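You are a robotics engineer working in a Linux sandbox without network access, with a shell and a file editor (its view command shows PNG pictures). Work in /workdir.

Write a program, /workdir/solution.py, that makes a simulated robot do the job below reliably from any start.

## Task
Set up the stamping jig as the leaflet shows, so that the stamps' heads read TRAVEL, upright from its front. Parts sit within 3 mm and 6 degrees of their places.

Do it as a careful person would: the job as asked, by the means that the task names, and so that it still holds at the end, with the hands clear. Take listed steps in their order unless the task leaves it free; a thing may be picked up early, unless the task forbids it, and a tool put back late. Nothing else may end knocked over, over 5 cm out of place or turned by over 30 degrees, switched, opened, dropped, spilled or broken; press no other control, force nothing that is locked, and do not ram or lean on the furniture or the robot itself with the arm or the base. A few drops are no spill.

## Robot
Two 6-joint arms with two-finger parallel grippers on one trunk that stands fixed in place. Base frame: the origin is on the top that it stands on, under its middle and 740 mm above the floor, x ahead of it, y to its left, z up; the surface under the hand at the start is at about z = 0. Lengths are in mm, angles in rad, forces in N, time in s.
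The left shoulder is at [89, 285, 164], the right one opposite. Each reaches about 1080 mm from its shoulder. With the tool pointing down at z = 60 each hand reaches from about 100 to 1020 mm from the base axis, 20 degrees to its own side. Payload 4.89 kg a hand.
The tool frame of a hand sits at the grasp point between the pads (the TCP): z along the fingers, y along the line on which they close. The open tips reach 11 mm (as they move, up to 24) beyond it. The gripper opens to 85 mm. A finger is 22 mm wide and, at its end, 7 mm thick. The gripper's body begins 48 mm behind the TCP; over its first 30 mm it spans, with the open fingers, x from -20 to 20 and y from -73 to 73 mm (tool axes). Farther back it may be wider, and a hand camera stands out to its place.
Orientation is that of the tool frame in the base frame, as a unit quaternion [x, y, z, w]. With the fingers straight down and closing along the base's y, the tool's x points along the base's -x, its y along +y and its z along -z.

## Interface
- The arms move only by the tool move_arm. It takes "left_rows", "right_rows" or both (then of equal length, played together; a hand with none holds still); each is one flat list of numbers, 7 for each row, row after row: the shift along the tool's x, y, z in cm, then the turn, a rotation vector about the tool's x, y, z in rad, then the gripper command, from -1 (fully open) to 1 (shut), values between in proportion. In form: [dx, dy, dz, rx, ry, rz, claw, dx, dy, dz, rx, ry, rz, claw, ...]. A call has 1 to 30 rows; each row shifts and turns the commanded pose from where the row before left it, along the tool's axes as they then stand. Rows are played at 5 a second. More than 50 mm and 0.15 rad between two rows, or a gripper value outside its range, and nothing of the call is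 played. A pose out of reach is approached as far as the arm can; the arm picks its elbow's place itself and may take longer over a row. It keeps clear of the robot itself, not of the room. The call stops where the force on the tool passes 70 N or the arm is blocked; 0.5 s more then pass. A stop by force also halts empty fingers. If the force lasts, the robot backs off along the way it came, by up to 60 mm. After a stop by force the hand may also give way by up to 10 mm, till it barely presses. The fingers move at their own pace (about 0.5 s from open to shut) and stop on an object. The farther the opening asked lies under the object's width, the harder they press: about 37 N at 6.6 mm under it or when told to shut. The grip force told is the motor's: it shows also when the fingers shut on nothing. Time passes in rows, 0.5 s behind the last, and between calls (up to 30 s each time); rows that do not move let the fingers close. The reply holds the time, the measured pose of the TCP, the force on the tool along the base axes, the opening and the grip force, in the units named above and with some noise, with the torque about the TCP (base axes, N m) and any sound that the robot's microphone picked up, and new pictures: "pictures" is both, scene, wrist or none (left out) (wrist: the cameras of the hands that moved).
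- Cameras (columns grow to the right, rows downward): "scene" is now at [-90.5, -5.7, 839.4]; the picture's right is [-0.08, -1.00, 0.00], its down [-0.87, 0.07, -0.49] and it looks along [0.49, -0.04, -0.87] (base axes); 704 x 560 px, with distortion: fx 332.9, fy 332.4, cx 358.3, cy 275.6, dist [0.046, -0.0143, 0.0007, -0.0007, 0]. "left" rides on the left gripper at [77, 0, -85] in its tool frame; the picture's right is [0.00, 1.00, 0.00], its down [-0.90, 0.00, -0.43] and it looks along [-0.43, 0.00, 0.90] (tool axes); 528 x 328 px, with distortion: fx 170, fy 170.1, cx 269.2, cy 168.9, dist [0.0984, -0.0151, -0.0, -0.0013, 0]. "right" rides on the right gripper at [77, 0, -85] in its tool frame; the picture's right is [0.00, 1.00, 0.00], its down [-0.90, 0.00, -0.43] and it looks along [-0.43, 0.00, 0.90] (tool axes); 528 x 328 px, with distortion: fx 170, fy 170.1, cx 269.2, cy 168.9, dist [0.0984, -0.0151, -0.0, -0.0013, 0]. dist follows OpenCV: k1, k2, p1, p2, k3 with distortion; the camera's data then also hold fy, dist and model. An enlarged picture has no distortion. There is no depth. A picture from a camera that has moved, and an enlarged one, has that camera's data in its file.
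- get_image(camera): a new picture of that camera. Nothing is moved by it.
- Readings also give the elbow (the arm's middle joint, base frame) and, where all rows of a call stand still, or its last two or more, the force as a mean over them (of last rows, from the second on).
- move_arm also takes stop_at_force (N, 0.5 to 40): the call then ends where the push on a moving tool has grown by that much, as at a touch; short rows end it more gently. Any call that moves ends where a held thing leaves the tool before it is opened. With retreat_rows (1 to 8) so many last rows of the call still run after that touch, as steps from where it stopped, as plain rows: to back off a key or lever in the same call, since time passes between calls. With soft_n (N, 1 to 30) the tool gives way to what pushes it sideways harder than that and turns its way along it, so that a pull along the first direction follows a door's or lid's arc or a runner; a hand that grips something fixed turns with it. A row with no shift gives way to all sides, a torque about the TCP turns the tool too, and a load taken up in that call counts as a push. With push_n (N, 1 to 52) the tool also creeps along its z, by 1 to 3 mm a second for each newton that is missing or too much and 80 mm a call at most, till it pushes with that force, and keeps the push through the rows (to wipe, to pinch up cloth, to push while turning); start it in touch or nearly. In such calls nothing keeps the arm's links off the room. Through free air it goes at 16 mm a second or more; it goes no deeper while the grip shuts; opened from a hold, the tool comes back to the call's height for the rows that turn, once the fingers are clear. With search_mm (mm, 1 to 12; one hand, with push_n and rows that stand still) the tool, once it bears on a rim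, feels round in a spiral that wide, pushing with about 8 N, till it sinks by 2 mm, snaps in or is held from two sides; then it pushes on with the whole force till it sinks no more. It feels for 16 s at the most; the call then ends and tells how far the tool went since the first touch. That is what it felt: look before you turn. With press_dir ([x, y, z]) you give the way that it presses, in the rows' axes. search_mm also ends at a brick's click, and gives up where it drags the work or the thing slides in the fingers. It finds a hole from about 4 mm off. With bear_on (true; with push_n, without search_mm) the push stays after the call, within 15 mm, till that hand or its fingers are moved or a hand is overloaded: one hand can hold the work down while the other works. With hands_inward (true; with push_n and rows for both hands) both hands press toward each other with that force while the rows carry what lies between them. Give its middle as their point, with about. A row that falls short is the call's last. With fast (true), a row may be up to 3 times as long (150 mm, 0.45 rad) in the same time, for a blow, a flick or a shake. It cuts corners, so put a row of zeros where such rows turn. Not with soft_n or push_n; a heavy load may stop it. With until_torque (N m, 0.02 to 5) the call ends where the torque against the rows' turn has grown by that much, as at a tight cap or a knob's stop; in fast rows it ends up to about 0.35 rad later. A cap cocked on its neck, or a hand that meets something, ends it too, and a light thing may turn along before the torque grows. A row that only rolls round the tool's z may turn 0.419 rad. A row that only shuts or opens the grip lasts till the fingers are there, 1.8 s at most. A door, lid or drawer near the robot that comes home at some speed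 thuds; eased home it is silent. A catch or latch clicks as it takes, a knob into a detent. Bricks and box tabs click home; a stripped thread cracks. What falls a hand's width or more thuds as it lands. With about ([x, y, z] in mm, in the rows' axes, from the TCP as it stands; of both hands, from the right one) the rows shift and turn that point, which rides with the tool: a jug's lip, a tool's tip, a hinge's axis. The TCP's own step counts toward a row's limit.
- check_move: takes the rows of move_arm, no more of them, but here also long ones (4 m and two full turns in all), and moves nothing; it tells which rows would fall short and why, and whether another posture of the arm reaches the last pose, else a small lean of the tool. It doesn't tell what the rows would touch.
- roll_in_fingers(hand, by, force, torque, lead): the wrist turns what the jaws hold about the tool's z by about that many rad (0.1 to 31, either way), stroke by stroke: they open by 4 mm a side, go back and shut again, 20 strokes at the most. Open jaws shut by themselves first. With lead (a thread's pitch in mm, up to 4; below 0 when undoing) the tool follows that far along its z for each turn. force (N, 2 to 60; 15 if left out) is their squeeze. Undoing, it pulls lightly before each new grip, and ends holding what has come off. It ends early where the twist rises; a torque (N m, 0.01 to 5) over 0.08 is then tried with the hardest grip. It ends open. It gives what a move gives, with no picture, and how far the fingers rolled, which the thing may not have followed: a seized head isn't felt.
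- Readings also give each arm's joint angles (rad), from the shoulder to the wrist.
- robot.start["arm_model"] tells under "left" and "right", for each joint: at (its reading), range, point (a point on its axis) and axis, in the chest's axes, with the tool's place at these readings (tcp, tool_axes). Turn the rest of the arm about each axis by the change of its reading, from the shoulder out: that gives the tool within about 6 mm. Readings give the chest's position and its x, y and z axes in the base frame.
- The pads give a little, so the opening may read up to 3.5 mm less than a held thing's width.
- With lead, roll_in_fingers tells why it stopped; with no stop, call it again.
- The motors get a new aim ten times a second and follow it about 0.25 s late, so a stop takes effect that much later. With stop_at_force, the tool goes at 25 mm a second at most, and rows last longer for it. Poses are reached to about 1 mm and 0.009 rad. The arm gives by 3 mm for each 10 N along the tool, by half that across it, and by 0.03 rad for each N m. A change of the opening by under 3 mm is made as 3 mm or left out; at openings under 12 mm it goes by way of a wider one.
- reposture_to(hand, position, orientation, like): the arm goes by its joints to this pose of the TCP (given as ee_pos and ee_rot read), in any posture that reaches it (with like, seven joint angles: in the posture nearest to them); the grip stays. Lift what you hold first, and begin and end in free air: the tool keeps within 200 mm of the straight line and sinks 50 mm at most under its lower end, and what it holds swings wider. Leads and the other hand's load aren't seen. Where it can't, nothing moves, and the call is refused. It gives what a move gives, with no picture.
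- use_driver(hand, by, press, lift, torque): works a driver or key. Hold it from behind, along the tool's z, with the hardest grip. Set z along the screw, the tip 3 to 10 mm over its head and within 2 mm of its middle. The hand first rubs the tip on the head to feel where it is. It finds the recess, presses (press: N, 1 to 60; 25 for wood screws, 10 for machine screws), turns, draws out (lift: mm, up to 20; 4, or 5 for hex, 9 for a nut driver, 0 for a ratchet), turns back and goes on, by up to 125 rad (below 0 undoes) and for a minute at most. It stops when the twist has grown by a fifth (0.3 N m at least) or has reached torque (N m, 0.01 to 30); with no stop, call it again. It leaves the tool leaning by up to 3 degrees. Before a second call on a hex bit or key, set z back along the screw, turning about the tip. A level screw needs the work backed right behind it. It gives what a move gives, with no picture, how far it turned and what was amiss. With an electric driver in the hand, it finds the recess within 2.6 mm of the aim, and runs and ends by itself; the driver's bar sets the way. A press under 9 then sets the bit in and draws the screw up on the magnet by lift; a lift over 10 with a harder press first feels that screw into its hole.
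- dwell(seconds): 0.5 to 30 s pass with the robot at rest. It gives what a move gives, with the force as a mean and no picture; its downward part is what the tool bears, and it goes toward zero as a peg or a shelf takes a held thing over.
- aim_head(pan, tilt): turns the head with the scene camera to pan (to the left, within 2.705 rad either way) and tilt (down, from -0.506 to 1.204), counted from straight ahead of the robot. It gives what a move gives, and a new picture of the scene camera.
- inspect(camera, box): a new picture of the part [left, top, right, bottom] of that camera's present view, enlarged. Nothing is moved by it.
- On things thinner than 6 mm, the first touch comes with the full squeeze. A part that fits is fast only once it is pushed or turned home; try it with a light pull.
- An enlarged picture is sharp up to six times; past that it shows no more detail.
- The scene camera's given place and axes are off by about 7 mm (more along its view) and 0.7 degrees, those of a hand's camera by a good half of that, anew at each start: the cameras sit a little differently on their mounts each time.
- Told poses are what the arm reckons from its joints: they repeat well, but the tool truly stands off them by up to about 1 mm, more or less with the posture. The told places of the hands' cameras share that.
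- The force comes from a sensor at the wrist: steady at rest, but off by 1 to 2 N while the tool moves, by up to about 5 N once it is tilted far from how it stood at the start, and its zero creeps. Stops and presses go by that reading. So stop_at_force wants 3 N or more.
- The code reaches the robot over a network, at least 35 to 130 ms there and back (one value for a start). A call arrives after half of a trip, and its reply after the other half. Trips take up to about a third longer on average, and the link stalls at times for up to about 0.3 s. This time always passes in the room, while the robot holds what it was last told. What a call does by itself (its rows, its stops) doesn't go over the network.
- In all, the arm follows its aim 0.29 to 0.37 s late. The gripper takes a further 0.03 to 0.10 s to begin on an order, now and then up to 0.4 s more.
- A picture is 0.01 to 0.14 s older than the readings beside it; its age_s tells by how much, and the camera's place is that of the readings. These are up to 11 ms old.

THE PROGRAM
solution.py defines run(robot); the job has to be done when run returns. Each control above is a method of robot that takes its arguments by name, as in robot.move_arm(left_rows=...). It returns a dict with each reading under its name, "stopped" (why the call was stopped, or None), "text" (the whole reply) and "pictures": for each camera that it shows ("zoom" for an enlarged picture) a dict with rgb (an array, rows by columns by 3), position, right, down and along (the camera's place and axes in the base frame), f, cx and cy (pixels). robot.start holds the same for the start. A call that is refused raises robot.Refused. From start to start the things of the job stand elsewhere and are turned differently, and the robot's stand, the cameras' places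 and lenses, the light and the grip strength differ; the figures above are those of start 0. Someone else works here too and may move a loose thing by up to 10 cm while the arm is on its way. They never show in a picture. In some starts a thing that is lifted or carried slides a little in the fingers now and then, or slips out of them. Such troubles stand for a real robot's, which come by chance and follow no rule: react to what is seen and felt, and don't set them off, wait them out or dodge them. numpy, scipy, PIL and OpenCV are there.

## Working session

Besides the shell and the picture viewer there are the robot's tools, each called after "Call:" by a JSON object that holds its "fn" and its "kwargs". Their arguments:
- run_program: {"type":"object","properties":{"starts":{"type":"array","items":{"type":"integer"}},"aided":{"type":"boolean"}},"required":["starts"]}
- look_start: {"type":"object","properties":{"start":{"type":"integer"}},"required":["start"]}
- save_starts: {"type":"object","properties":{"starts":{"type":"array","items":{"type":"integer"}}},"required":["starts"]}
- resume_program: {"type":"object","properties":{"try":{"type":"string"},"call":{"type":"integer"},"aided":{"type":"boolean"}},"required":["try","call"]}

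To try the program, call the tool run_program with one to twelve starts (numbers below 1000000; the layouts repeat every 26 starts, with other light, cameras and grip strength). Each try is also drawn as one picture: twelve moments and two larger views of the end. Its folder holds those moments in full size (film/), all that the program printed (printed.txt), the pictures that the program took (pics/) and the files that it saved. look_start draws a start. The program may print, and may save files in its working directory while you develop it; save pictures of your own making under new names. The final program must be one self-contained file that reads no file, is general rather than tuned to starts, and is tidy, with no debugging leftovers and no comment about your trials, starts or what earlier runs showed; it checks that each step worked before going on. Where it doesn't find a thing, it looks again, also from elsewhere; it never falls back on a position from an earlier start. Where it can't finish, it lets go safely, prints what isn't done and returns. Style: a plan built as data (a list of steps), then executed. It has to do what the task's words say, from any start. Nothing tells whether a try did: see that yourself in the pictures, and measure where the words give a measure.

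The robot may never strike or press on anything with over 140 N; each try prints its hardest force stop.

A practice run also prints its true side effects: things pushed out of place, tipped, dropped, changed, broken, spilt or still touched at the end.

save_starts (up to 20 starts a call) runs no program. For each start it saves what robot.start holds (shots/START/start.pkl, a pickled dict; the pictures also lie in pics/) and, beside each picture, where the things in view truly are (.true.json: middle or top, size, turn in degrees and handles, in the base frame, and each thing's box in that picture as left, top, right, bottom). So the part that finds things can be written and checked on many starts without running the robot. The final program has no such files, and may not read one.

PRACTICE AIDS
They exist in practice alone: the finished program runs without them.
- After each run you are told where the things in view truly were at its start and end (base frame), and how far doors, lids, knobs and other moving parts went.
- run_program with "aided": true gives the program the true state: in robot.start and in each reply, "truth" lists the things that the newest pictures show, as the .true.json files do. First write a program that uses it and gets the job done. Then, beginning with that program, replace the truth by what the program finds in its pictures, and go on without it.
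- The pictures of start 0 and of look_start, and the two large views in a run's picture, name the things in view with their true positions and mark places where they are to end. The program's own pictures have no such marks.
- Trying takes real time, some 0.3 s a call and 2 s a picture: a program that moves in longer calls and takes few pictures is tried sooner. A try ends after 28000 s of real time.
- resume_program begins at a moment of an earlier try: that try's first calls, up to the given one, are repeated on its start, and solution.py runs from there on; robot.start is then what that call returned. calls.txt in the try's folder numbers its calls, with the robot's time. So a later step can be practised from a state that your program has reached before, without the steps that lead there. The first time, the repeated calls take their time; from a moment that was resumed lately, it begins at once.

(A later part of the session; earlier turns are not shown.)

Call:
{"fn": "run_program", "kwargs": {"starts": [1,4,5,9,12,19,24,25]}}

```text
start 1: the program ran to its end; ended at 419 s after 375 calls; force stops 0; side effects: none; picture: runs/014_start1/film.png
truly, at the start (base frame, mm): stamping jig middle [375.0, 110.0, 31.0], turned -35.0 degrees; long brass tag middle [325.0, -175.0, 20.0], turned -89.0 degrees; stamp guide middle [419.0, -241.0, 20.0], turned -108.0 degrees; letter e stamp middle [330.0, 357.0, 39.0], turned -90.0 degrees; letter a stamp middle [330.0, 281.0, 39.0], turned 0.0 degrees; letter l stamp middle [390.0, 357.0, 39.0], turned -90.0 degrees; letter r stamp middle [390.0, 319.0, 39.0], turned -180.0 degrees; letter v stamp middle [390.0, 281.0, 39.0], turned -90.0 degrees; letter t stamp middle [390.0, 243.0, 39.0],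 turned -90.0 degrees; stamping jig leaflet middle [591.0, 121.0, 133.0], turned -89.0 degrees; duster middle [318.0, 599.0, 23.0], its own corners [[354.0, 623.0, 1.0], [297.0, 682.0, 1.0], [340.0, 688.0, 28.0], [269.0, 519.0, 1.0]], 18% lying open; letter k stamp middle [330.0, 319.0, 39.0], turned -90.0 degrees; jig parts board middle [363.0, -174.0, 10.0], turned -89.0 degrees; stamp rack middle [360.0, 300.0, 14.0], turned -90.0 degrees; letter f stamp middle [330.0, 243.0, 39.0], turned -90.0 degrees; copper wire spool middle [675.0, 675.0, 24.0], turned 90.0 degrees
truly, at the end (base frame, mm): stamping jig middle [375.0, 110.0, 31.0], turned -35.0 degrees; long brass tag middle [376.0, 109.0, 26.0], turned -35.0 degrees; stamp guide middle [375.0, 109.0, 44.0], turned -35.0 degrees; letter e stamp middle [396.0, 94.0, 62.0], turned -35.0 degrees; letter a stamp middle [368.0, 114.0, 62.0], turned -35.0 degrees; letter l stamp middle [410.0, 84.0, 62.0], turned -35.0 degrees; letter r stamp middle [355.0, 124.0, 62.0], turned -35.0 degrees; letter v stamp middle [382.0, 104.0, 62.0], turned -35.0 degrees; letter t stamp middle [340.0, 134.0, 62.0], turned -35.0 degrees; jig parts board middle [363.0, -174.0, 10.0], turned -89.0 degrees
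Trying again: the right hand did not get where it was sent (stopped in row 4 (right hand): the held thing left the tool; the commanded pose is now the measured one).
The jig is set up and reads TRAVEL.

start 4: the program ran to its end; ended at 525 s after 533 calls; force stops 0; side effects: none; picture: runs/014_start4/film.png
truly, at the start (base frame, mm): stamping jig middle [260.0, 80.0, 31.0], turned -90.0 degrees; long brass tag middle [228.0, -164.0, 20.0], turned -82.0 degrees; stamp guide middle [349.0, -148.0, 17.0], turned 106.0 degrees; letter e stamp middle [230.0, 357.0, 39.0], turned -90.0 degrees; letter a stamp middle [230.0, 281.0, 39.0], turned 0.0 degrees; letter l stamp middle [290.0, 357.0, 39.0], turned -90.0 degrees; letter r stamp middle [290.0, 319.0, 39.0], turned -180.0 degrees; letter v stamp middle [290.0, 281.0, 39.0], turned -90.0 degrees; letter t stamp middle [290.0, 243.0, 39.0], turned -90.0 degrees; stamping jig leaflet middle [516.0, 119.0, 133.0], turned -94.0 degrees; letter k stamp middle [230.0, 319.0, 39.0], turned -90.0 degrees; stamp rack middle [260.0, 300.0, 14.0], turned -90.0 degrees; duster middle [218.0, 599.0, 23.0], its own corners [[254.0, 623.0, 1.0], [197.0, 682.0, 1.0], [240.0, 688.0, 28.0], [169.0, 519.0, 1.0]], 18% lying open; copper wire spool middle [575.0, 675.0, 24.0], turned 90.0 degrees; letter f stamp middle [230.0, 243.0, 39.0], turned -90.0 degrees; brass wire spool middle [560.0, 760.0, 24.0], turned 90.0 degrees
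truly, at the end (base frame, mm): stamping jig middle [260.0, 80.0, 31.0], turned -90.0 degrees; stamp guide middle [260.0, 80.0, 44.0], turned 90.0 degrees; letter e stamp middle [260.0, 55.0, 62.0], turned -90.0 degrees; letter a stamp middle [260.0, 89.0, 62.0], turned -90.0 degrees; letter l stamp middle [260.0, 38.0, 62.0], turned -90.0 degrees; letter r stamp middle [260.0, 106.0, 62.0], turned -90.0 degrees; letter v stamp middle [260.0, 72.0, 62.0], turned -90.0 degrees; letter t stamp middle [260.0, 123.0, 62.0], turned -90.0 degrees; jig parts board middle [266.0, -158.0, 10.0], turned -82.0 degrees; stamping block middle [550.0, -420.0, 15.0], turned -82.0 degrees; rawhide mallet middle [457.0, -602.0, 19.0], turned -78.0 degrees
Trying again: the brass tag does not sit in its place.
Trying again: the brass tag does not sit in its place.
Trying again: the brass tag does not sit in its place.
Trying again: the stamp guide came to 26 mm over its seat.
The jig is set up and reads TRAVEL.

start 5: the program ran to its end; ended at 378 s after 453 calls; force stops 0; side effects: none; picture: runs/014_start5/film.png
truly, at the start (base frame, mm): stamping jig middle [260.0, 30.0, 31.0], turned -90.0 degrees; long brass tag middle [220.0, -208.0, 20.0], turned -94.0 degrees; stamp guide middle [332.0, -288.0, 19.0], turned -61.0 degrees; letter e stamp middle [230.0, 310.0, 39.0], turned -91.0 degrees; letter a stamp middle [228.0, 234.0, 39.0], turned -1.0 degrees; letter l stamp middle [290.0, 308.0, 39.0], turned -91.0 degrees; letter r stamp middle [289.0, 270.0, 39.0], turned 179.0 degrees; letter v stamp middle [288.0, 232.0, 39.0], turned -91.0 degrees; letter t stamp middle [287.0, 194.0, 39.0], turned -91.0 degrees; stamping jig leaflet middle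 [469.0, 63.0, 133.0], turned -96.0 degrees; copper wire spool middle [575.0, 625.0, 24.0], turned 90.0 degrees; letter k stamp middle [229.0, 272.0, 39.0], turned -91.0 degrees; stamp rack middle [259.0, 252.0, 14.0], turned -91.0 degrees; letter f stamp middle [227.0, 196.0, 39.0], turned -91.0 degrees; brass wire spool middle [560.0, 710.0, 24.0], turned 90.0 degrees
truly, at the end (base frame, mm): stamping jig middle [260.0, 30.0, 31.0], turned -90.0 degrees; long brass tag middle [261.0, 30.0, 26.0], turned -90.0 degrees; stamp guide middle [372.0, -262.0, 14.0], turned -74.0 degrees; letter e stamp middle [230.0, 310.0, 39.0], turned -91.0 degrees; letter a stamp middle [228.0, 234.0, 39.0], turned -1.0 degrees; letter l stamp middle [290.0, 308.0, 39.0], turned -91.0 degrees; letter r stamp middle [289.0, 270.0, 39.0], turned 179.0 degrees; letter v stamp middle [288.0, 232.0, 39.0], turned -91.0 degrees; letter t stamp middle [287.0, 194.0, 39.0], turned -91.0 degrees; letter f stamp middle [227.0, 196.0, 39.0], turned -91.0 degrees; stamping jig leaflet middle [469.0, 63.0, 133.0], turned -96.0 degrees; letter k stamp middle [229.0, 272.0, 39.0], turned -91.0 degrees; stamp rack middle [259.0, 252.0, 14.0], turned -91.0 degrees; jig parts board middle [258.0, -211.0, 10.0], turned -95.0 degrees
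Trying again: the right hand did not get where it was sent (stopped in row 6 (right hand): the held thing left the tool; the commanded pose is now the measured one).
Trying again: the stamp guide was not found.
Trying again: the stamp guide was not found.
Trying again: the stamp guide was not found.
Trying again: the stamp guide was not found.
Trying again: the stamp guide was not found.
Stopped: the stamp guide was not found.
Not done: put the stamp guide in place; put the stamp T in place; put the stamp R in place; put the stamp A in place; put the stamp V in place; put the stamp E in place; put the stamp L in place; check that the heads read TRAVEL; take the hands clear.

start 9: the program ran to its end; ended at 410 s after 368 calls; force stops 0; side effects: none; picture: runs/014_start9/film.png
truly, at the start (base frame, mm): stamping jig middle [310.0, -70.0, 31.0], turned -90.0 degrees; long brass tag middle [278.0, -308.0, 20.0], turned -95.0 degrees; stamp guide middle [390.0, -305.0, 19.0], turned -83.0 degrees; letter e stamp middle [292.0, 213.0, 39.0], turned -94.0 degrees; letter a stamp middle [288.0, 137.0, 39.0], turned -4.0 degrees; letter l stamp middle [352.0, 209.0, 39.0], turned -94.0 degrees; letter r stamp middle [350.0, 171.0, 39.0], turned 176.0 degrees; letter v stamp middle [347.0, 133.0, 39.0], turned -94.0 degrees; letter t stamp middle [345.0, 95.0, 39.0], turned -94.0 degrees; stamping jig leaflet middle [538.0, -24.0, 133.0], turned -87.0 degrees; copper wire spool middle [625.0, 525.0, 24.0], turned 90.0 degrees; brass wire spool middle [610.0, 610.0, 24.0], turned 90.0 degrees; jig parts board middle [316.0, -311.0, 10.0], turned -95.0 degrees; stamping block middle [600.0, -570.0, 15.0], turned -82.0 degrees; letter k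 stamp middle [290.0, 175.0, 39.0], turned -94.0 degrees
truly, at the end (base frame, mm): stamping jig middle [310.0, -70.0, 31.0], turned -90.0 degrees; stamp guide middle [310.0, -70.0, 44.0], turned -90.0 degrees; letter e stamp middle [310.0, -95.0, 62.0], turned -90.0 degrees; letter a stamp middle [310.0, -61.0, 62.0], turned -90.0 degrees; letter l stamp middle [309.0, -112.0, 62.0], turned -90.0 degrees; letter r stamp middle [310.0, -44.0, 62.0], turned -90.0 degrees; letter v stamp middle [310.0, -78.0, 62.0], turned -90.0 degrees; letter t stamp middle [310.0, -27.0, 62.0], turned -90.0 degrees; jig parts board middle [316.0, -311.0, 10.0], turned -95.0 degrees; stamping jig leaflet middle [538.0, -24.0, 133.0], turned -87.0 degrees
The jig is set up and reads TRAVEL.

start 12: the program ran to its end; ended at 349 s after 369 calls; force stops 0; side effects: none; picture: runs/014_start12/film.png
truly, at the start (base frame, mm): stamping jig middle [268.0, -15.0, 31.0], turned -177.0 degrees; long brass tag middle [224.0, -185.0, 20.0], turned -98.0 degrees; stamp guide middle [335.0, -266.0, 16.0], turned -105.0 degrees; letter e stamp middle [230.0, 307.0, 39.0], turned -90.0 degrees; letter a stamp middle [230.0, 231.0, 39.0], turned 0.0 degrees; letter l stamp middle [290.0, 307.0, 39.0], turned -90.0 degrees; letter r stamp middle [290.0, 269.0, 39.0], turned -180.0 degrees; letter v stamp middle [290.0, 231.0, 39.0], turned -90.0 degrees; letter t stamp middle [290.0, 193.0, 39.0], turned -90.0 degrees; stamping jig leaflet middle [522.0, 81.0, 133.0], turned -93.0 degrees; copper wire spool middle [575.0, 625.0, 24.0], turned 90.0 degrees; brass wire spool middle [560.0, 710.0, 24.0], turned 90.0 degrees; letter k stamp middle [230.0,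 269.0, 39.0], turned -90.0 degrees; stamp rack middle [260.0, 250.0, 14.0], turned -90.0 degrees; duster middle [218.0, 550.0, 23.0], its own corners [[254.0, 573.0, 1.0], [197.0, 632.0, 1.0], [240.0, 638.0, 28.0], [169.0, 469.0, 1.0]], 18% lying open; letter f stamp middle [230.0, 193.0, 39.0], turned -90.0 degrees
truly, at the end (base frame, mm): stamping jig middle [268.0, -15.0, 31.0], turned -177.0 degrees; long brass tag middle [268.0, -14.0, 26.0], turned 3.0 degrees; stamp guide middle [335.0, -266.0, 16.0], turned -105.0 degrees; letter e stamp middle [230.0, 307.0, 39.0], turned -90.0 degrees; letter a stamp middle [230.0, 231.0, 39.0], turned 0.0 degrees; letter l stamp middle [290.0, 307.0, 39.0], turned -90.0 degrees; letter r stamp middle [290.0, 269.0, 39.0], turned -180.0 degrees; letter v stamp middle [290.0, 231.0, 39.0], turned -90.0 degrees; letter t stamp middle [290.0, 193.0, 39.0], turned -90.0 degrees; letter f stamp middle [230.0, 193.0, 39.0], turned -90.0 degrees; letter k stamp middle [230.0, 269.0, 39.0], turned -90.0 degrees; stamp rack middle [260.0, 250.0, 14.0], turned -90.0 degrees; stamping jig leaflet middle [522.0, 81.0, 133.0], turned -93.0 degrees; jig parts board middle [262.0, -190.0, 10.0], turned -98.0 degrees
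Trying again: the stamp guide was not found.
Trying again: the stamp guide was not found.
Trying again: the stamp guide was not found.
Trying again: the stamp guide was not found.
Trying again: the stamp guide was not found.
Trying again: the stamp guide was not found.
Stopped: the stamp guide was not found.
Not done: put the stamp guide in place; put the stamp T in place; put the stamp R in place; put the stamp A in place; put the stamp V in place; put the stamp E in place; put the stamp L in place; check that the heads read TRAVEL; take the hands clear.

start 19: the program ran to its end; ended at 315 s after 357 calls; force stops 0; side effects: none; picture: runs/014_start19/film.png
truly, at the start (base frame, mm): stamping jig middle [365.0, 149.0, 31.0], turned -143.0 degrees; long brass tag middle [341.0, -90.0, 20.0], turned -98.0 degrees; stamp guide middle [414.0, -100.0, 20.0], turned -98.0 degrees; letter e stamp middle [330.0, 407.0, 39.0], turned -90.0 degrees; letter a stamp middle [330.0, 331.0, 39.0], turned 0.0 degrees; letter l stamp middle [390.0, 407.0, 39.0], turned -90.0 degrees; letter r stamp middle [390.0, 369.0, 39.0], turned -180.0 degrees; letter v stamp middle [390.0, 331.0, 39.0], turned -90.0 degrees; letter t stamp middle [390.0, 293.0, 39.0], turned -90.0 degrees; stamping jig leaflet middle [616.0, 98.0, 133.0], turned -86.0 degrees; jig parts board middle [378.0, -95.0, 10.0], turned -98.0 degrees; duster middle [318.0, 649.0, 23.0], its own corners [[354.0, 673.0, 1.0], [297.0, 732.0, 1.0], [340.0, 738.0, 28.0], [269.0, 569.0, 1.0]], 18% lying open; letter k stamp middle [330.0, 369.0, 39.0], turned -90.0 degrees; copper wire spool middle [675.0, 725.0, 24.0], turned 90.0 degrees; stamp rack middle [360.0, 350.0, 14.0], turned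 -90.0 degrees; letter f stamp middle [330.0, 293.0, 39.0], turned -90.0 degrees
truly, at the end (base frame, mm): stamping jig middle [364.0, 151.0, 31.0], turned -143.0 degrees; long brass tag middle [365.0, 150.0, 26.0], turned -143.0 degrees; stamp guide middle [414.0, -100.0, 20.0], turned -98.0 degrees; letter e stamp middle [330.0, 407.0, 39.0], turned -90.0 degrees; letter a stamp middle [330.0, 331.0, 39.0], turned 0.0 degrees; letter l stamp middle [390.0, 407.0, 39.0], turned -90.0 degrees; letter r stamp middle [390.0, 369.0, 39.0], turned -180.0 degrees; letter v stamp middle [390.0, 331.0, 39.0], turned -90.0 degrees; letter t stamp middle [390.0, 293.0, 39.0], turned -90.0 degrees; letter f stamp middle [330.0, 293.0, 39.0], turned -90.0 degrees; stamp rack middle [360.0, 350.0, 14.0], turned -90.0 degrees; letter k stamp middle [330.0, 369.0, 39.0], turned -90.0 degrees; stamping jig leaflet middle [616.0, 98.0, 133.0], turned -86.0 degrees; jig parts board middle [378.0, -95.0, 10.0], turned -98.0 degrees
Trying again: the brass tag does not sit in its place.
Trying again: the brass tag keeps sliding in the fingers.
Trying again: the brass tag does not sit in its place.
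Trying again: the brass tag slipped out of the fingers.
Trying again: the brass tag does not sit in its place.
Trying again: the brass tag does not sit in its place.
Stopped: the brass tag does not sit in its place.
Not done: put the brass tag in place; put the stamp guide in place; put the stamp T in place; put the stamp R in place; put the stamp A in place; put the stamp V in place; put the stamp E in place; put the stamp L in place; check that the heads read TRAVEL; take the hands clear.

start 24: the program ran to its end; ended at 402 s after 352 calls; force stops 0; side effects: none; picture: runs/014_start24/film.png
truly, at the start (base frame, mm): stamping jig middle [251.0, 145.0, 31.0], turned 61.0 degrees; long brass tag middle [237.0, -119.0, 20.0], turned -93.0 degrees; stamp guide middle [327.0, -78.0, 20.0], turned -86.0 degrees; letter e stamp middle [230.0, 407.0, 39.0], turned -90.0 degrees; letter a stamp middle [230.0, 331.0, 39.0], turned 0.0 degrees; letter l stamp middle [290.0, 407.0, 39.0], turned -90.0 degrees; letter r stamp middle [290.0, 369.0, 39.0], turned -180.0 degrees; letter v stamp middle [290.0, 331.0, 39.0], turned -90.0 degrees; letter t stamp middle [290.0, 293.0, 39.0], turned -90.0 degrees; stamping jig leaflet middle [507.0, 158.0, 133.0], turned -85.0 degrees; duster middle [218.0, 649.0, 23.0], its own corners [[254.0, 673.0, 1.0], [197.0, 732.0, 1.0], [240.0, 738.0, 28.0], [169.0, 569.0, 1.0]], 18% lying open; jig parts board middle [275.0, -121.0, 10.0], turned -93.0 degrees; letter f stamp middle [230.0, 293.0, 39.0], turned -90.0 degrees
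truly, at the end (base frame, mm): stamping jig middle [251.0, 145.0, 31.0], turned 61.0 degrees; stamp guide middle [251.0, 145.0, 44.0], turned -119.0 degrees; letter e stamp middle [263.0, 168.0, 62.0], turned 61.0 degrees; letter a stamp middle [246.0, 138.0, 62.0], turned 61.0 degrees; letter l stamp middle [272.0, 182.0, 62.0], turned 61.0 degrees; letter r stamp middle [239.0, 123.0, 62.0], turned 61.0 degrees; letter v stamp middle [255.0, 152.0, 62.0], turned 61.0 degrees; letter t stamp middle [230.0, 108.0, 62.0], turned 61.0 degrees; stamping jig leaflet middle [507.0, 158.0, 133.0], turned -85.0 degrees; letter f stamp middle [229.0, 293.0, 39.0], turned -90.0 degrees; stamp rack middle [259.0, 350.0, 14.0], turned -90.0 degrees; letter k stamp middle [229.0, 369.0, 39.0], turned -90.0 degrees; jig parts board middle [275.0, -121.0, 10.0], turned -93.0 degrees
Stopped: not in place: stamp T, stamp R, stamp A, stamp V, stamp E, stamp L.
Not done: check that the heads read TRAVEL; take the hands clear.

start 25: the program ran to its end; ended at 409 s after 378 calls; force stops 0; side effects: none; picture: runs/014_start25/film.png
truly, at the start (base frame, mm): stamping jig middle [242.0, -13.0, 31.0], turned 10.0 degrees; stamp guide middle [329.0, -210.0, 20.0], turned 64.0 degrees; letter e stamp middle [230.0, 257.0, 39.0], turned -90.0 degrees; letter a stamp middle [230.0, 181.0, 39.0], turned 0.0 degrees; letter l stamp middle [290.0, 257.0, 39.0], turned -90.0 degrees; letter r stamp middle [290.0, 219.0, 39.0], turned -180.0 degrees; letter v stamp middle [290.0, 181.0, 39.0], turned -90.0 degrees; letter t stamp middle [290.0, 143.0, 39.0], turned -90.0 degrees; stamping jig leaflet middle [509.0, -23.0, 133.0], turned -91.0 degrees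; letter k stamp middle [230.0, 219.0, 39.0], turned -90.0 degrees; jig parts board middle [276.0, -249.0, 10.0], turned -87.0 degrees; stamp rack middle [260.0, 200.0, 14.0], turned -90.0 degrees; copper wire spool middle [575.0, 575.0, 24.0], turned 90.0 degrees; duster middle [218.0, 499.0, 23.0], its own corners [[254.0, 523.0, 1.0], [197.0, 582.0, 1.0], [240.0, 588.0, 28.0], [169.0, 419.0, 1.0]], 18% lying open; letter f stamp middle [230.0, 143.0, 39.0], turned -90.0 degrees; stamping block middle [550.0, -520.0, 15.0], turned -82.0 degrees
truly, at the end (base frame, mm): stamping jig middle [242.0, -13.0, 31.0], turned 10.0 degrees; long brass tag middle [242.0, -13.0, 26.0], turned 10.0 degrees; stamp guide middle [243.0, -13.0, 44.0], turned 10.0 degrees; letter e stamp middle [268.0, -9.0, 62.0], turned 10.0 degrees; letter a stamp middle [234.0, -14.0, 62.0], turned 9.0 degrees; letter l stamp middle [285.0, -6.0, 62.0], turned 10.0 degrees; letter r stamp middle [217.0, -17.0, 62.0], turned 10.0 degrees; letter v stamp middle [251.0, -12.0, 62.0], turned 10.0 degrees; letter t stamp middle [201.0, -20.0, 62.0], turned 10.0 degrees; jig parts board middle [276.0, -249.0, 10.0], turned -87.0 degrees; stamping jig leaflet middle [509.0, -23.0, 133.0], turned -91.0 degrees; stamping block middle [550.0, -520.0, 15.0], turned -82.0 degrees
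The jig is set up and reads TRAVEL.
```

```bash
cd /workdir && wc -l dev/p*.py && cat dev/p1_geometry.py dev/p2_things.py
```

```text
  136 dev/p1_geometry.py
  163 dev/p2_things.py
  162 dev/p3_fit.py
  158 dev/p4_find.py
  176 dev/p5_hand.py
  475 dev/p6_job.py
 1270 total
"""Sets up the stamping jig: tag on the anvil, guide on the posts, stamps reading TRAVEL.

Every part is found with a hand camera and measured by fitting the edges of its known
shape. Lengths are in mm, angles in rad, poses are 4 x 4 matrices in the base frame.
"""
import itertools
import math
from dataclasses import dataclass, replace

import cv2
import numpy as np
from scipy.optimize import least_squares
from scipy.spatial.transform import Rotation


# ---------------------------------------------------------------- poses

def pose(position=(0, 0, 0), turn=(0, 0, 0)):
    """The pose with this position and this rotation vector."""
    m = np.eye(4)
    m[:3, :3] = Rotation.from_rotvec(np.array(turn, float)).as_matrix()
    m[:3, 3] = position
    return m


def flat(x, y, z, yaw=0.0):
    return pose((x, y, z), (0, 0, yaw))


def shifted(m, x=0.0, y=0.0, z=0.0):
    """The pose m, moved along the base axes."""
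    return pose((x, y, z)) @ m


def inverse(m):
    return np.linalg.inv(m)


def carry(m, points):
    return np.asarray(points, float) @ m[:3, :3].T + m[:3, 3]


def difference(a, b):
    """Shift and rotation vector that lead from a to b, in the axes of a."""
    d = inverse(a) @ b
    return np.r_[d[:3, 3], Rotation.from_matrix(d[:3, :3]).as_rotvec()]


def heading(m):
    return math.atan2(m[1, 0], m[0, 0])


def lean(m):
    """The angle between the pose's z axis and the vertical."""
    return math.acos(np.clip(m[2, 2], -1, 1))


def wrap(angle):
    return (angle + math.pi) % (2 * math.pi) - math.pi


def unit(v):
    return v / np.maximum(np.linalg.norm(v, axis=-1, keepdims=True), 1e-9)


HALF_TURN = flat(0, 0, 0, math.pi)


# ---------------------------------------------------------------- shapes

class Shape:
    """Points on a thing's edges with their directions, and the boxes that can hide them."""

    def __init__(self):
        self.points = np.zeros((0, 3))
        self.tangents = np.zeros((0, 3))
        self.solids = []

    def add(self, points, tangents):
        self.points = np.vstack([self.points, points])
        self.tangents = np.vstack([self.tangents, np.broadcast_to(tangents, points.shape)])
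        return self

    def line(self, a, b, step):
        a, b = np.array(a, float), np.array(b, float)
        count = max(2, round(np.linalg.norm(b - a) / step))
        share = (np.arange(count) + 1) / (count + 1)
        return self.add(a + share[:, None] * (b - a), unit(b - a))

    def rectangle(self, length, width, z, x=0.0, steps=(4, 2)):
        for side in (-0.5, 0.5):
            self.line((x - length / 2, side * width, z), (x + length / 2, side * width, z), steps[0])
            self.line((x + side * length, -width / 2, z), (x + side * length, width / 2, z), steps[1])
        return self

    def circle(self, diameter, z, x, count=16):
        angles = np.arange(count) * 2 * math.pi / count
        c, s, zero = np.cos(angles), np.sin(angles), np.zeros(count)
        return self.add(np.c_[c, s, zero] * diameter / 2 + (x, 0, z), np.c_[-s, c, zero])

    def solid(self, length, width, bottom, top, x=0.0):
        self.solids.append(np.array([[x - length / 2, -width / 2, bottom], [x + length / 2, width / 2, top]]))
        return self

    def join(self, other, offset):
        self.solids += [solid + offset for solid in other.solids]
        return self.add(other.points + offset, other.tangents)


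def hidden(points, eye, solids):
    """Which points lie behind one of the boxes, seen from the eye."""
    ray = eye - points
    ray = np.where(np.abs(ray) < 1e-6, 1e-6, ray)
    result = np.zeros(len(points), bool)
    for low, high in solids:
        a, b = (low + 0.15 - points) / ray, (high - 0.15 - points) / ray
        enter, leave = np.minimum(a, b).max(1), np.maximum(a, b).min(1)
        result |= (enter < leave) & (leave > 0) & (enter < 1)
    return result


def tip_reach(opening):
    """How far the finger tips stand beyond the TCP at this opening."""
    return float(np.interp(opening, [0, 20, 40, 60, 85], [24.3, 23.9, 22.0, 18.6, 11.0]))


def gripper_solids(opening):
    """Boxes round the fingers and the gripper's body, in the tool frame."""
    inner, tip = opening / 2 - 0.6, tip_reach(opening)
    fingers = [((-13, inner, tip - 40), (13, inner + 10, tip + 2)),
               ((-15, inner + 5, tip - 42), (15, inner + 24, tip - 16)),
               ((-22, min(inner + 1, 12), -60), (22, 78, tip - 38))]
    solids = [np.array([(-40, -45, -140), (22, 45, -46)], float)]
    for box in np.array(fingers, float):
        solids += [box, np.sort(box * (1, -1, 1), axis=0)]
    return solids


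# ---------------------------------------------------------------- the things of the job
# Each thing's frame lies in the middle of its underside, x along its length. The word runs
# along the jig's x, the jig's front faces -y, and a stamp's letter stands upright along its y.

WORD = "TRAVEL"
BASE_TOP, ANVIL_TOP, PIN_TOP, COLLAR_TOP, POST_TOP = 16.0, 25.0, 31.0, 34.0, 62.0
POST_X, PIN_X, SLOT_PITCH = 81.0, 59.0, 17.0
TAG_SIZE, GUIDE_SIZE, STAMP_SIZE = (132.0, 20.0, 2.0), (190.0, 28.0, 20.0), (12.0, 12.0, 70.0)
JIG_SIZE, RACK_SIZE = (190.0, 68.0, BASE_TOP), (160.0, 110.0, 28.0)
LABEL_WIDTH, TAPER_LENGTH, FACE_WIDTH, SOCKET_FLOOR = 10.7, 8.5, 8.8, 4.0

LETTER_STROKES = {
    "A": [[(-2.9, -4), (-0.1, 3.6), (0.1, 3.6), (2.9, -4)], [(-1.8, -1.3), (1.8, -1.3)]],
    "E": [[(2.5, 3.1), (-2.1, 3.1), (-2.1, -3.1), (2.7, -3.1)], [(-2.1, 0), (2.2, 0)]],
    "F": [[(2.3, 3.1), (-1.9, 3.1), (-1.9, -4)], [(-1.9, -0.4), (2.2, -0.4)]],
    "K": [[(-2.5, 4), (-2.5, -4)], [(2.8, 4), (-2, -0.9)], [(-0.4, 0.3), (2.9, -4)]],
    "L": [[(-1.85, 4), (-1.85, -3.1), (2.4, -3.1)]],
    "R": [[(-2.45, -4), (-2.45, 3.1), (1.2, 3.1), (2.3, 2.5), (2.6, 1.4), (2.2, 0.3), (1, -0.3), (-2.45, -0.3)],
          [(0.7, -0.3), (2.9, -4)]],
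    "T": [[(-2.6, 3.1), (2.6, 3.1)], [(0, 3.1), (0, -4)]],
    "V": [[(-2.9, 4), (-0.1, -3.6), (0.1, -3.6), (2.9, 4)]],
}


def slot_x(index):
    return (index - (len(WORD) - 1) / 2) * SLOT_PITCH


def posts():
    shape = Shape()
    for x in (-POST_X, POST_X):
        shape.solid(18, 18, 0, COLLAR_TOP, x).solid(8, 8, 0, POST_TOP - 2, x)
    return shape


def jig_shape():
    length, width, _ = JIG_SIZE
    shape = posts().solid(length - 1, width - 1, 0, BASE_TOP - 0.3).solid(132, 14, 0, ANVIL_TOP - 0.1)
    shape.rectangle(length - 0.6, width - 0.9, BASE_TOP - 0.3).rectangle(131.8, 13.8, ANVIL_TOP - 0.1, steps=(3, 1.2))
    for x in (-POST_X, POST_X):
        shape.circle(18, COLLAR_TOP, x, 28).circle(4, POST_TOP, x, 8)
    return shape


def tag_shape():
    length, width, height = TAG_SIZE
    shape = Shape().solid(length, width, -0.5, height)
    shape.rectangle(length, width, height, steps=(3, 1.5)).rectangle(length, width, 0)
    return shape.circle(5.1, height, -PIN_X).circle(5.1, height, PIN_X)


def guide_shape():
    length, width, height = GUIDE_SIZE
    shape = Shape().solid(length, width, -0.5, height - 1.2)
    shape.rectangle(length - 0.3, width - 0.3, height).rectangle(length, width, 0, steps=(8, 4))
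    for index in range(len(WORD)):
        shape.rectangle(12.8, 12.8, height - 1.1, slot_x(index), steps=(3, 2.5))
    return shape.circle(8.8, height - 1.1, -POST_X, 20).circle(8.8, height - 1.1, POST_X, 20)


def label_shape():
    return Shape().rectangle(LABEL_WIDTH, LABEL_WIDTH, STAMP_SIZE[2], steps=(1, 1))


def stamp_shape():
    width, _, height = STAMP_SIZE
    shape = label_shape().solid(width, width, TAPER_LENGTH - 0.5, height).solid(FACE_WIDTH, FACE_WIDTH, -0.5, height)
    for side, z in ((width, height - 0.6), (width, TAPER_LENGTH), (FACE_WIDTH, 0)):
        shape.rectangle(side, side, z, steps=(1, 1))
    for corner in np.array([(1, 1, 0), (1, -1, 0), (-1, 1, 0), (-1, -1, 0)]) * (width / 2 - 0.12):
        shape.line(corner + (0, 0, TAPER_LENGTH), corner + (0, 0, height), 2.5)
    return shape


def ramp(value, low, high):
    return np.clip((value - low) / (high - low), 0, 1)


# How much a pixel looks like a material, from how much warmer (red over blue), greener
# (green over red) and lighter it is than the mat.

def like_steel(warm, green, light):
    return ramp(green, -0.06, -0.14) * ramp(warm, 0.55, 0.35)


def like_brass(warm, green, light):
    return ramp(warm, 0.6, 1.5)


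def like_blue(warm, green, light):
    return ramp(warm, -0.6, -1.0)


def like_wood(warm, green, light):
    return ramp(warm, 0.3, 0.5)


LEVEL = (10, 10, 0.01, 1e-4, 1e-4, 0.1)
ANY_WAY = (10, 10, 10, 0.05, 0.1, 0.1)


@dataclass
class Kind:
    """What a thing looks like, and how it may lie."""
    name: str
    size: tuple
    shape: Shape
    colour: object = None
    rests: tuple = ((0.0, 0.0),)    # likely heights of its underside, each with a slope
    slack: tuple = LEVEL


TAG = Kind("brass tag", TAG_SIZE, tag_shape(), like_brass,
           ((19, 0), (10, 0), (0, 0), (ANVIL_TOP + 3, 0), (15, 0.1), (15, -0.1), (6, 0.1), (6, -0.1)), ANY_WAY)
GUIDE = Kind("stamp guide", GUIDE_SIZE, guide_shape(), like_blue,
             ((10, 0), (7, 0.08), (7, -0.08), (0, 0), (19, 0), (COLLAR_TOP, 0), (POST_TOP - 5, 0)), ANY_WAY)
STAMP = Kind("stamp", STAMP_SIZE, stamp_shape())
RACK = Kind("stamp rack", RACK_SIZE, Shape(), like_wood)
LABEL = label_shape()


@dataclass
class Part:
    """A thing that goes into the jig."""
    name: str
    kind: Kind
    seat: np.ndarray        # its pose in the jig's frame
    entry: float            # how far above its seat it first meets the jig
    tip_level: float        # where the finger tips go, above its underside
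    grip_places: tuple      # where along its length it may be gripped, the best first
    letter: str = ""


def parts_in_order():
    stamp_foot = ANVIL_TOP + TAG_SIZE[2]
    parts = [Part(TAG.name, TAG, flat(0, 0, ANVIL_TOP), PIN_TOP - ANVIL_TOP, -4.5, (0, 22, -22)),
             Part(GUIDE.name, GUIDE, flat(0, 0, COLLAR_TOP), POST_TOP - COLLAR_TOP, 5, (0, 25, -25, 45, -45))]
    # The pads are wider than a slot: gripping off-centre keeps them clear of the stamp set before.
    return parts + [Part(f"stamp {letter}", STAMP, flat(slot_x(index), 0, stamp_foot),
                         COLLAR_TOP + GUIDE_SIZE[2] - stamp_foot, 50, (4,), letter) for index, letter in enumerate(WORD)]


def jig_kind(fitted):
    """The jig as it looks with these parts in it. Once the guide is on, the guide stands for it."""
    guided = any(part.kind is GUIDE for part in fitted)
    shape = posts().join(GUIDE.shape, (0, 0, COLLAR_TOP)) if guided else jig_shape()
    for part in fitted:
        if part.kind is not GUIDE:
            length, width, height = part.kind.size
            x, _, z = part.seat[:3, 3]
            shape.solid(length + 2, width + 2, z - 1, z + height, x)
    if guided:
        return Kind("jig", (*GUIDE_SIZE[:2], COLLAR_TOP + GUIDE_SIZE[2]), shape, like_blue)
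    return Kind("jig", JIG_SIZE, shape, like_steel)


def box_corners(where, size, margin=0.0, span=(-0.5, 0.5)):
    """The corners of a thing's box, or of the part of it between two shares of its length."""
    length, width, height = size
    return carry(where, [(x, y, z) for x in (span[0] * length - margin, span[1] * length + margin)
                         for y in (-width / 2 - margin, width / 2 + margin) for z in (0, height)])
```

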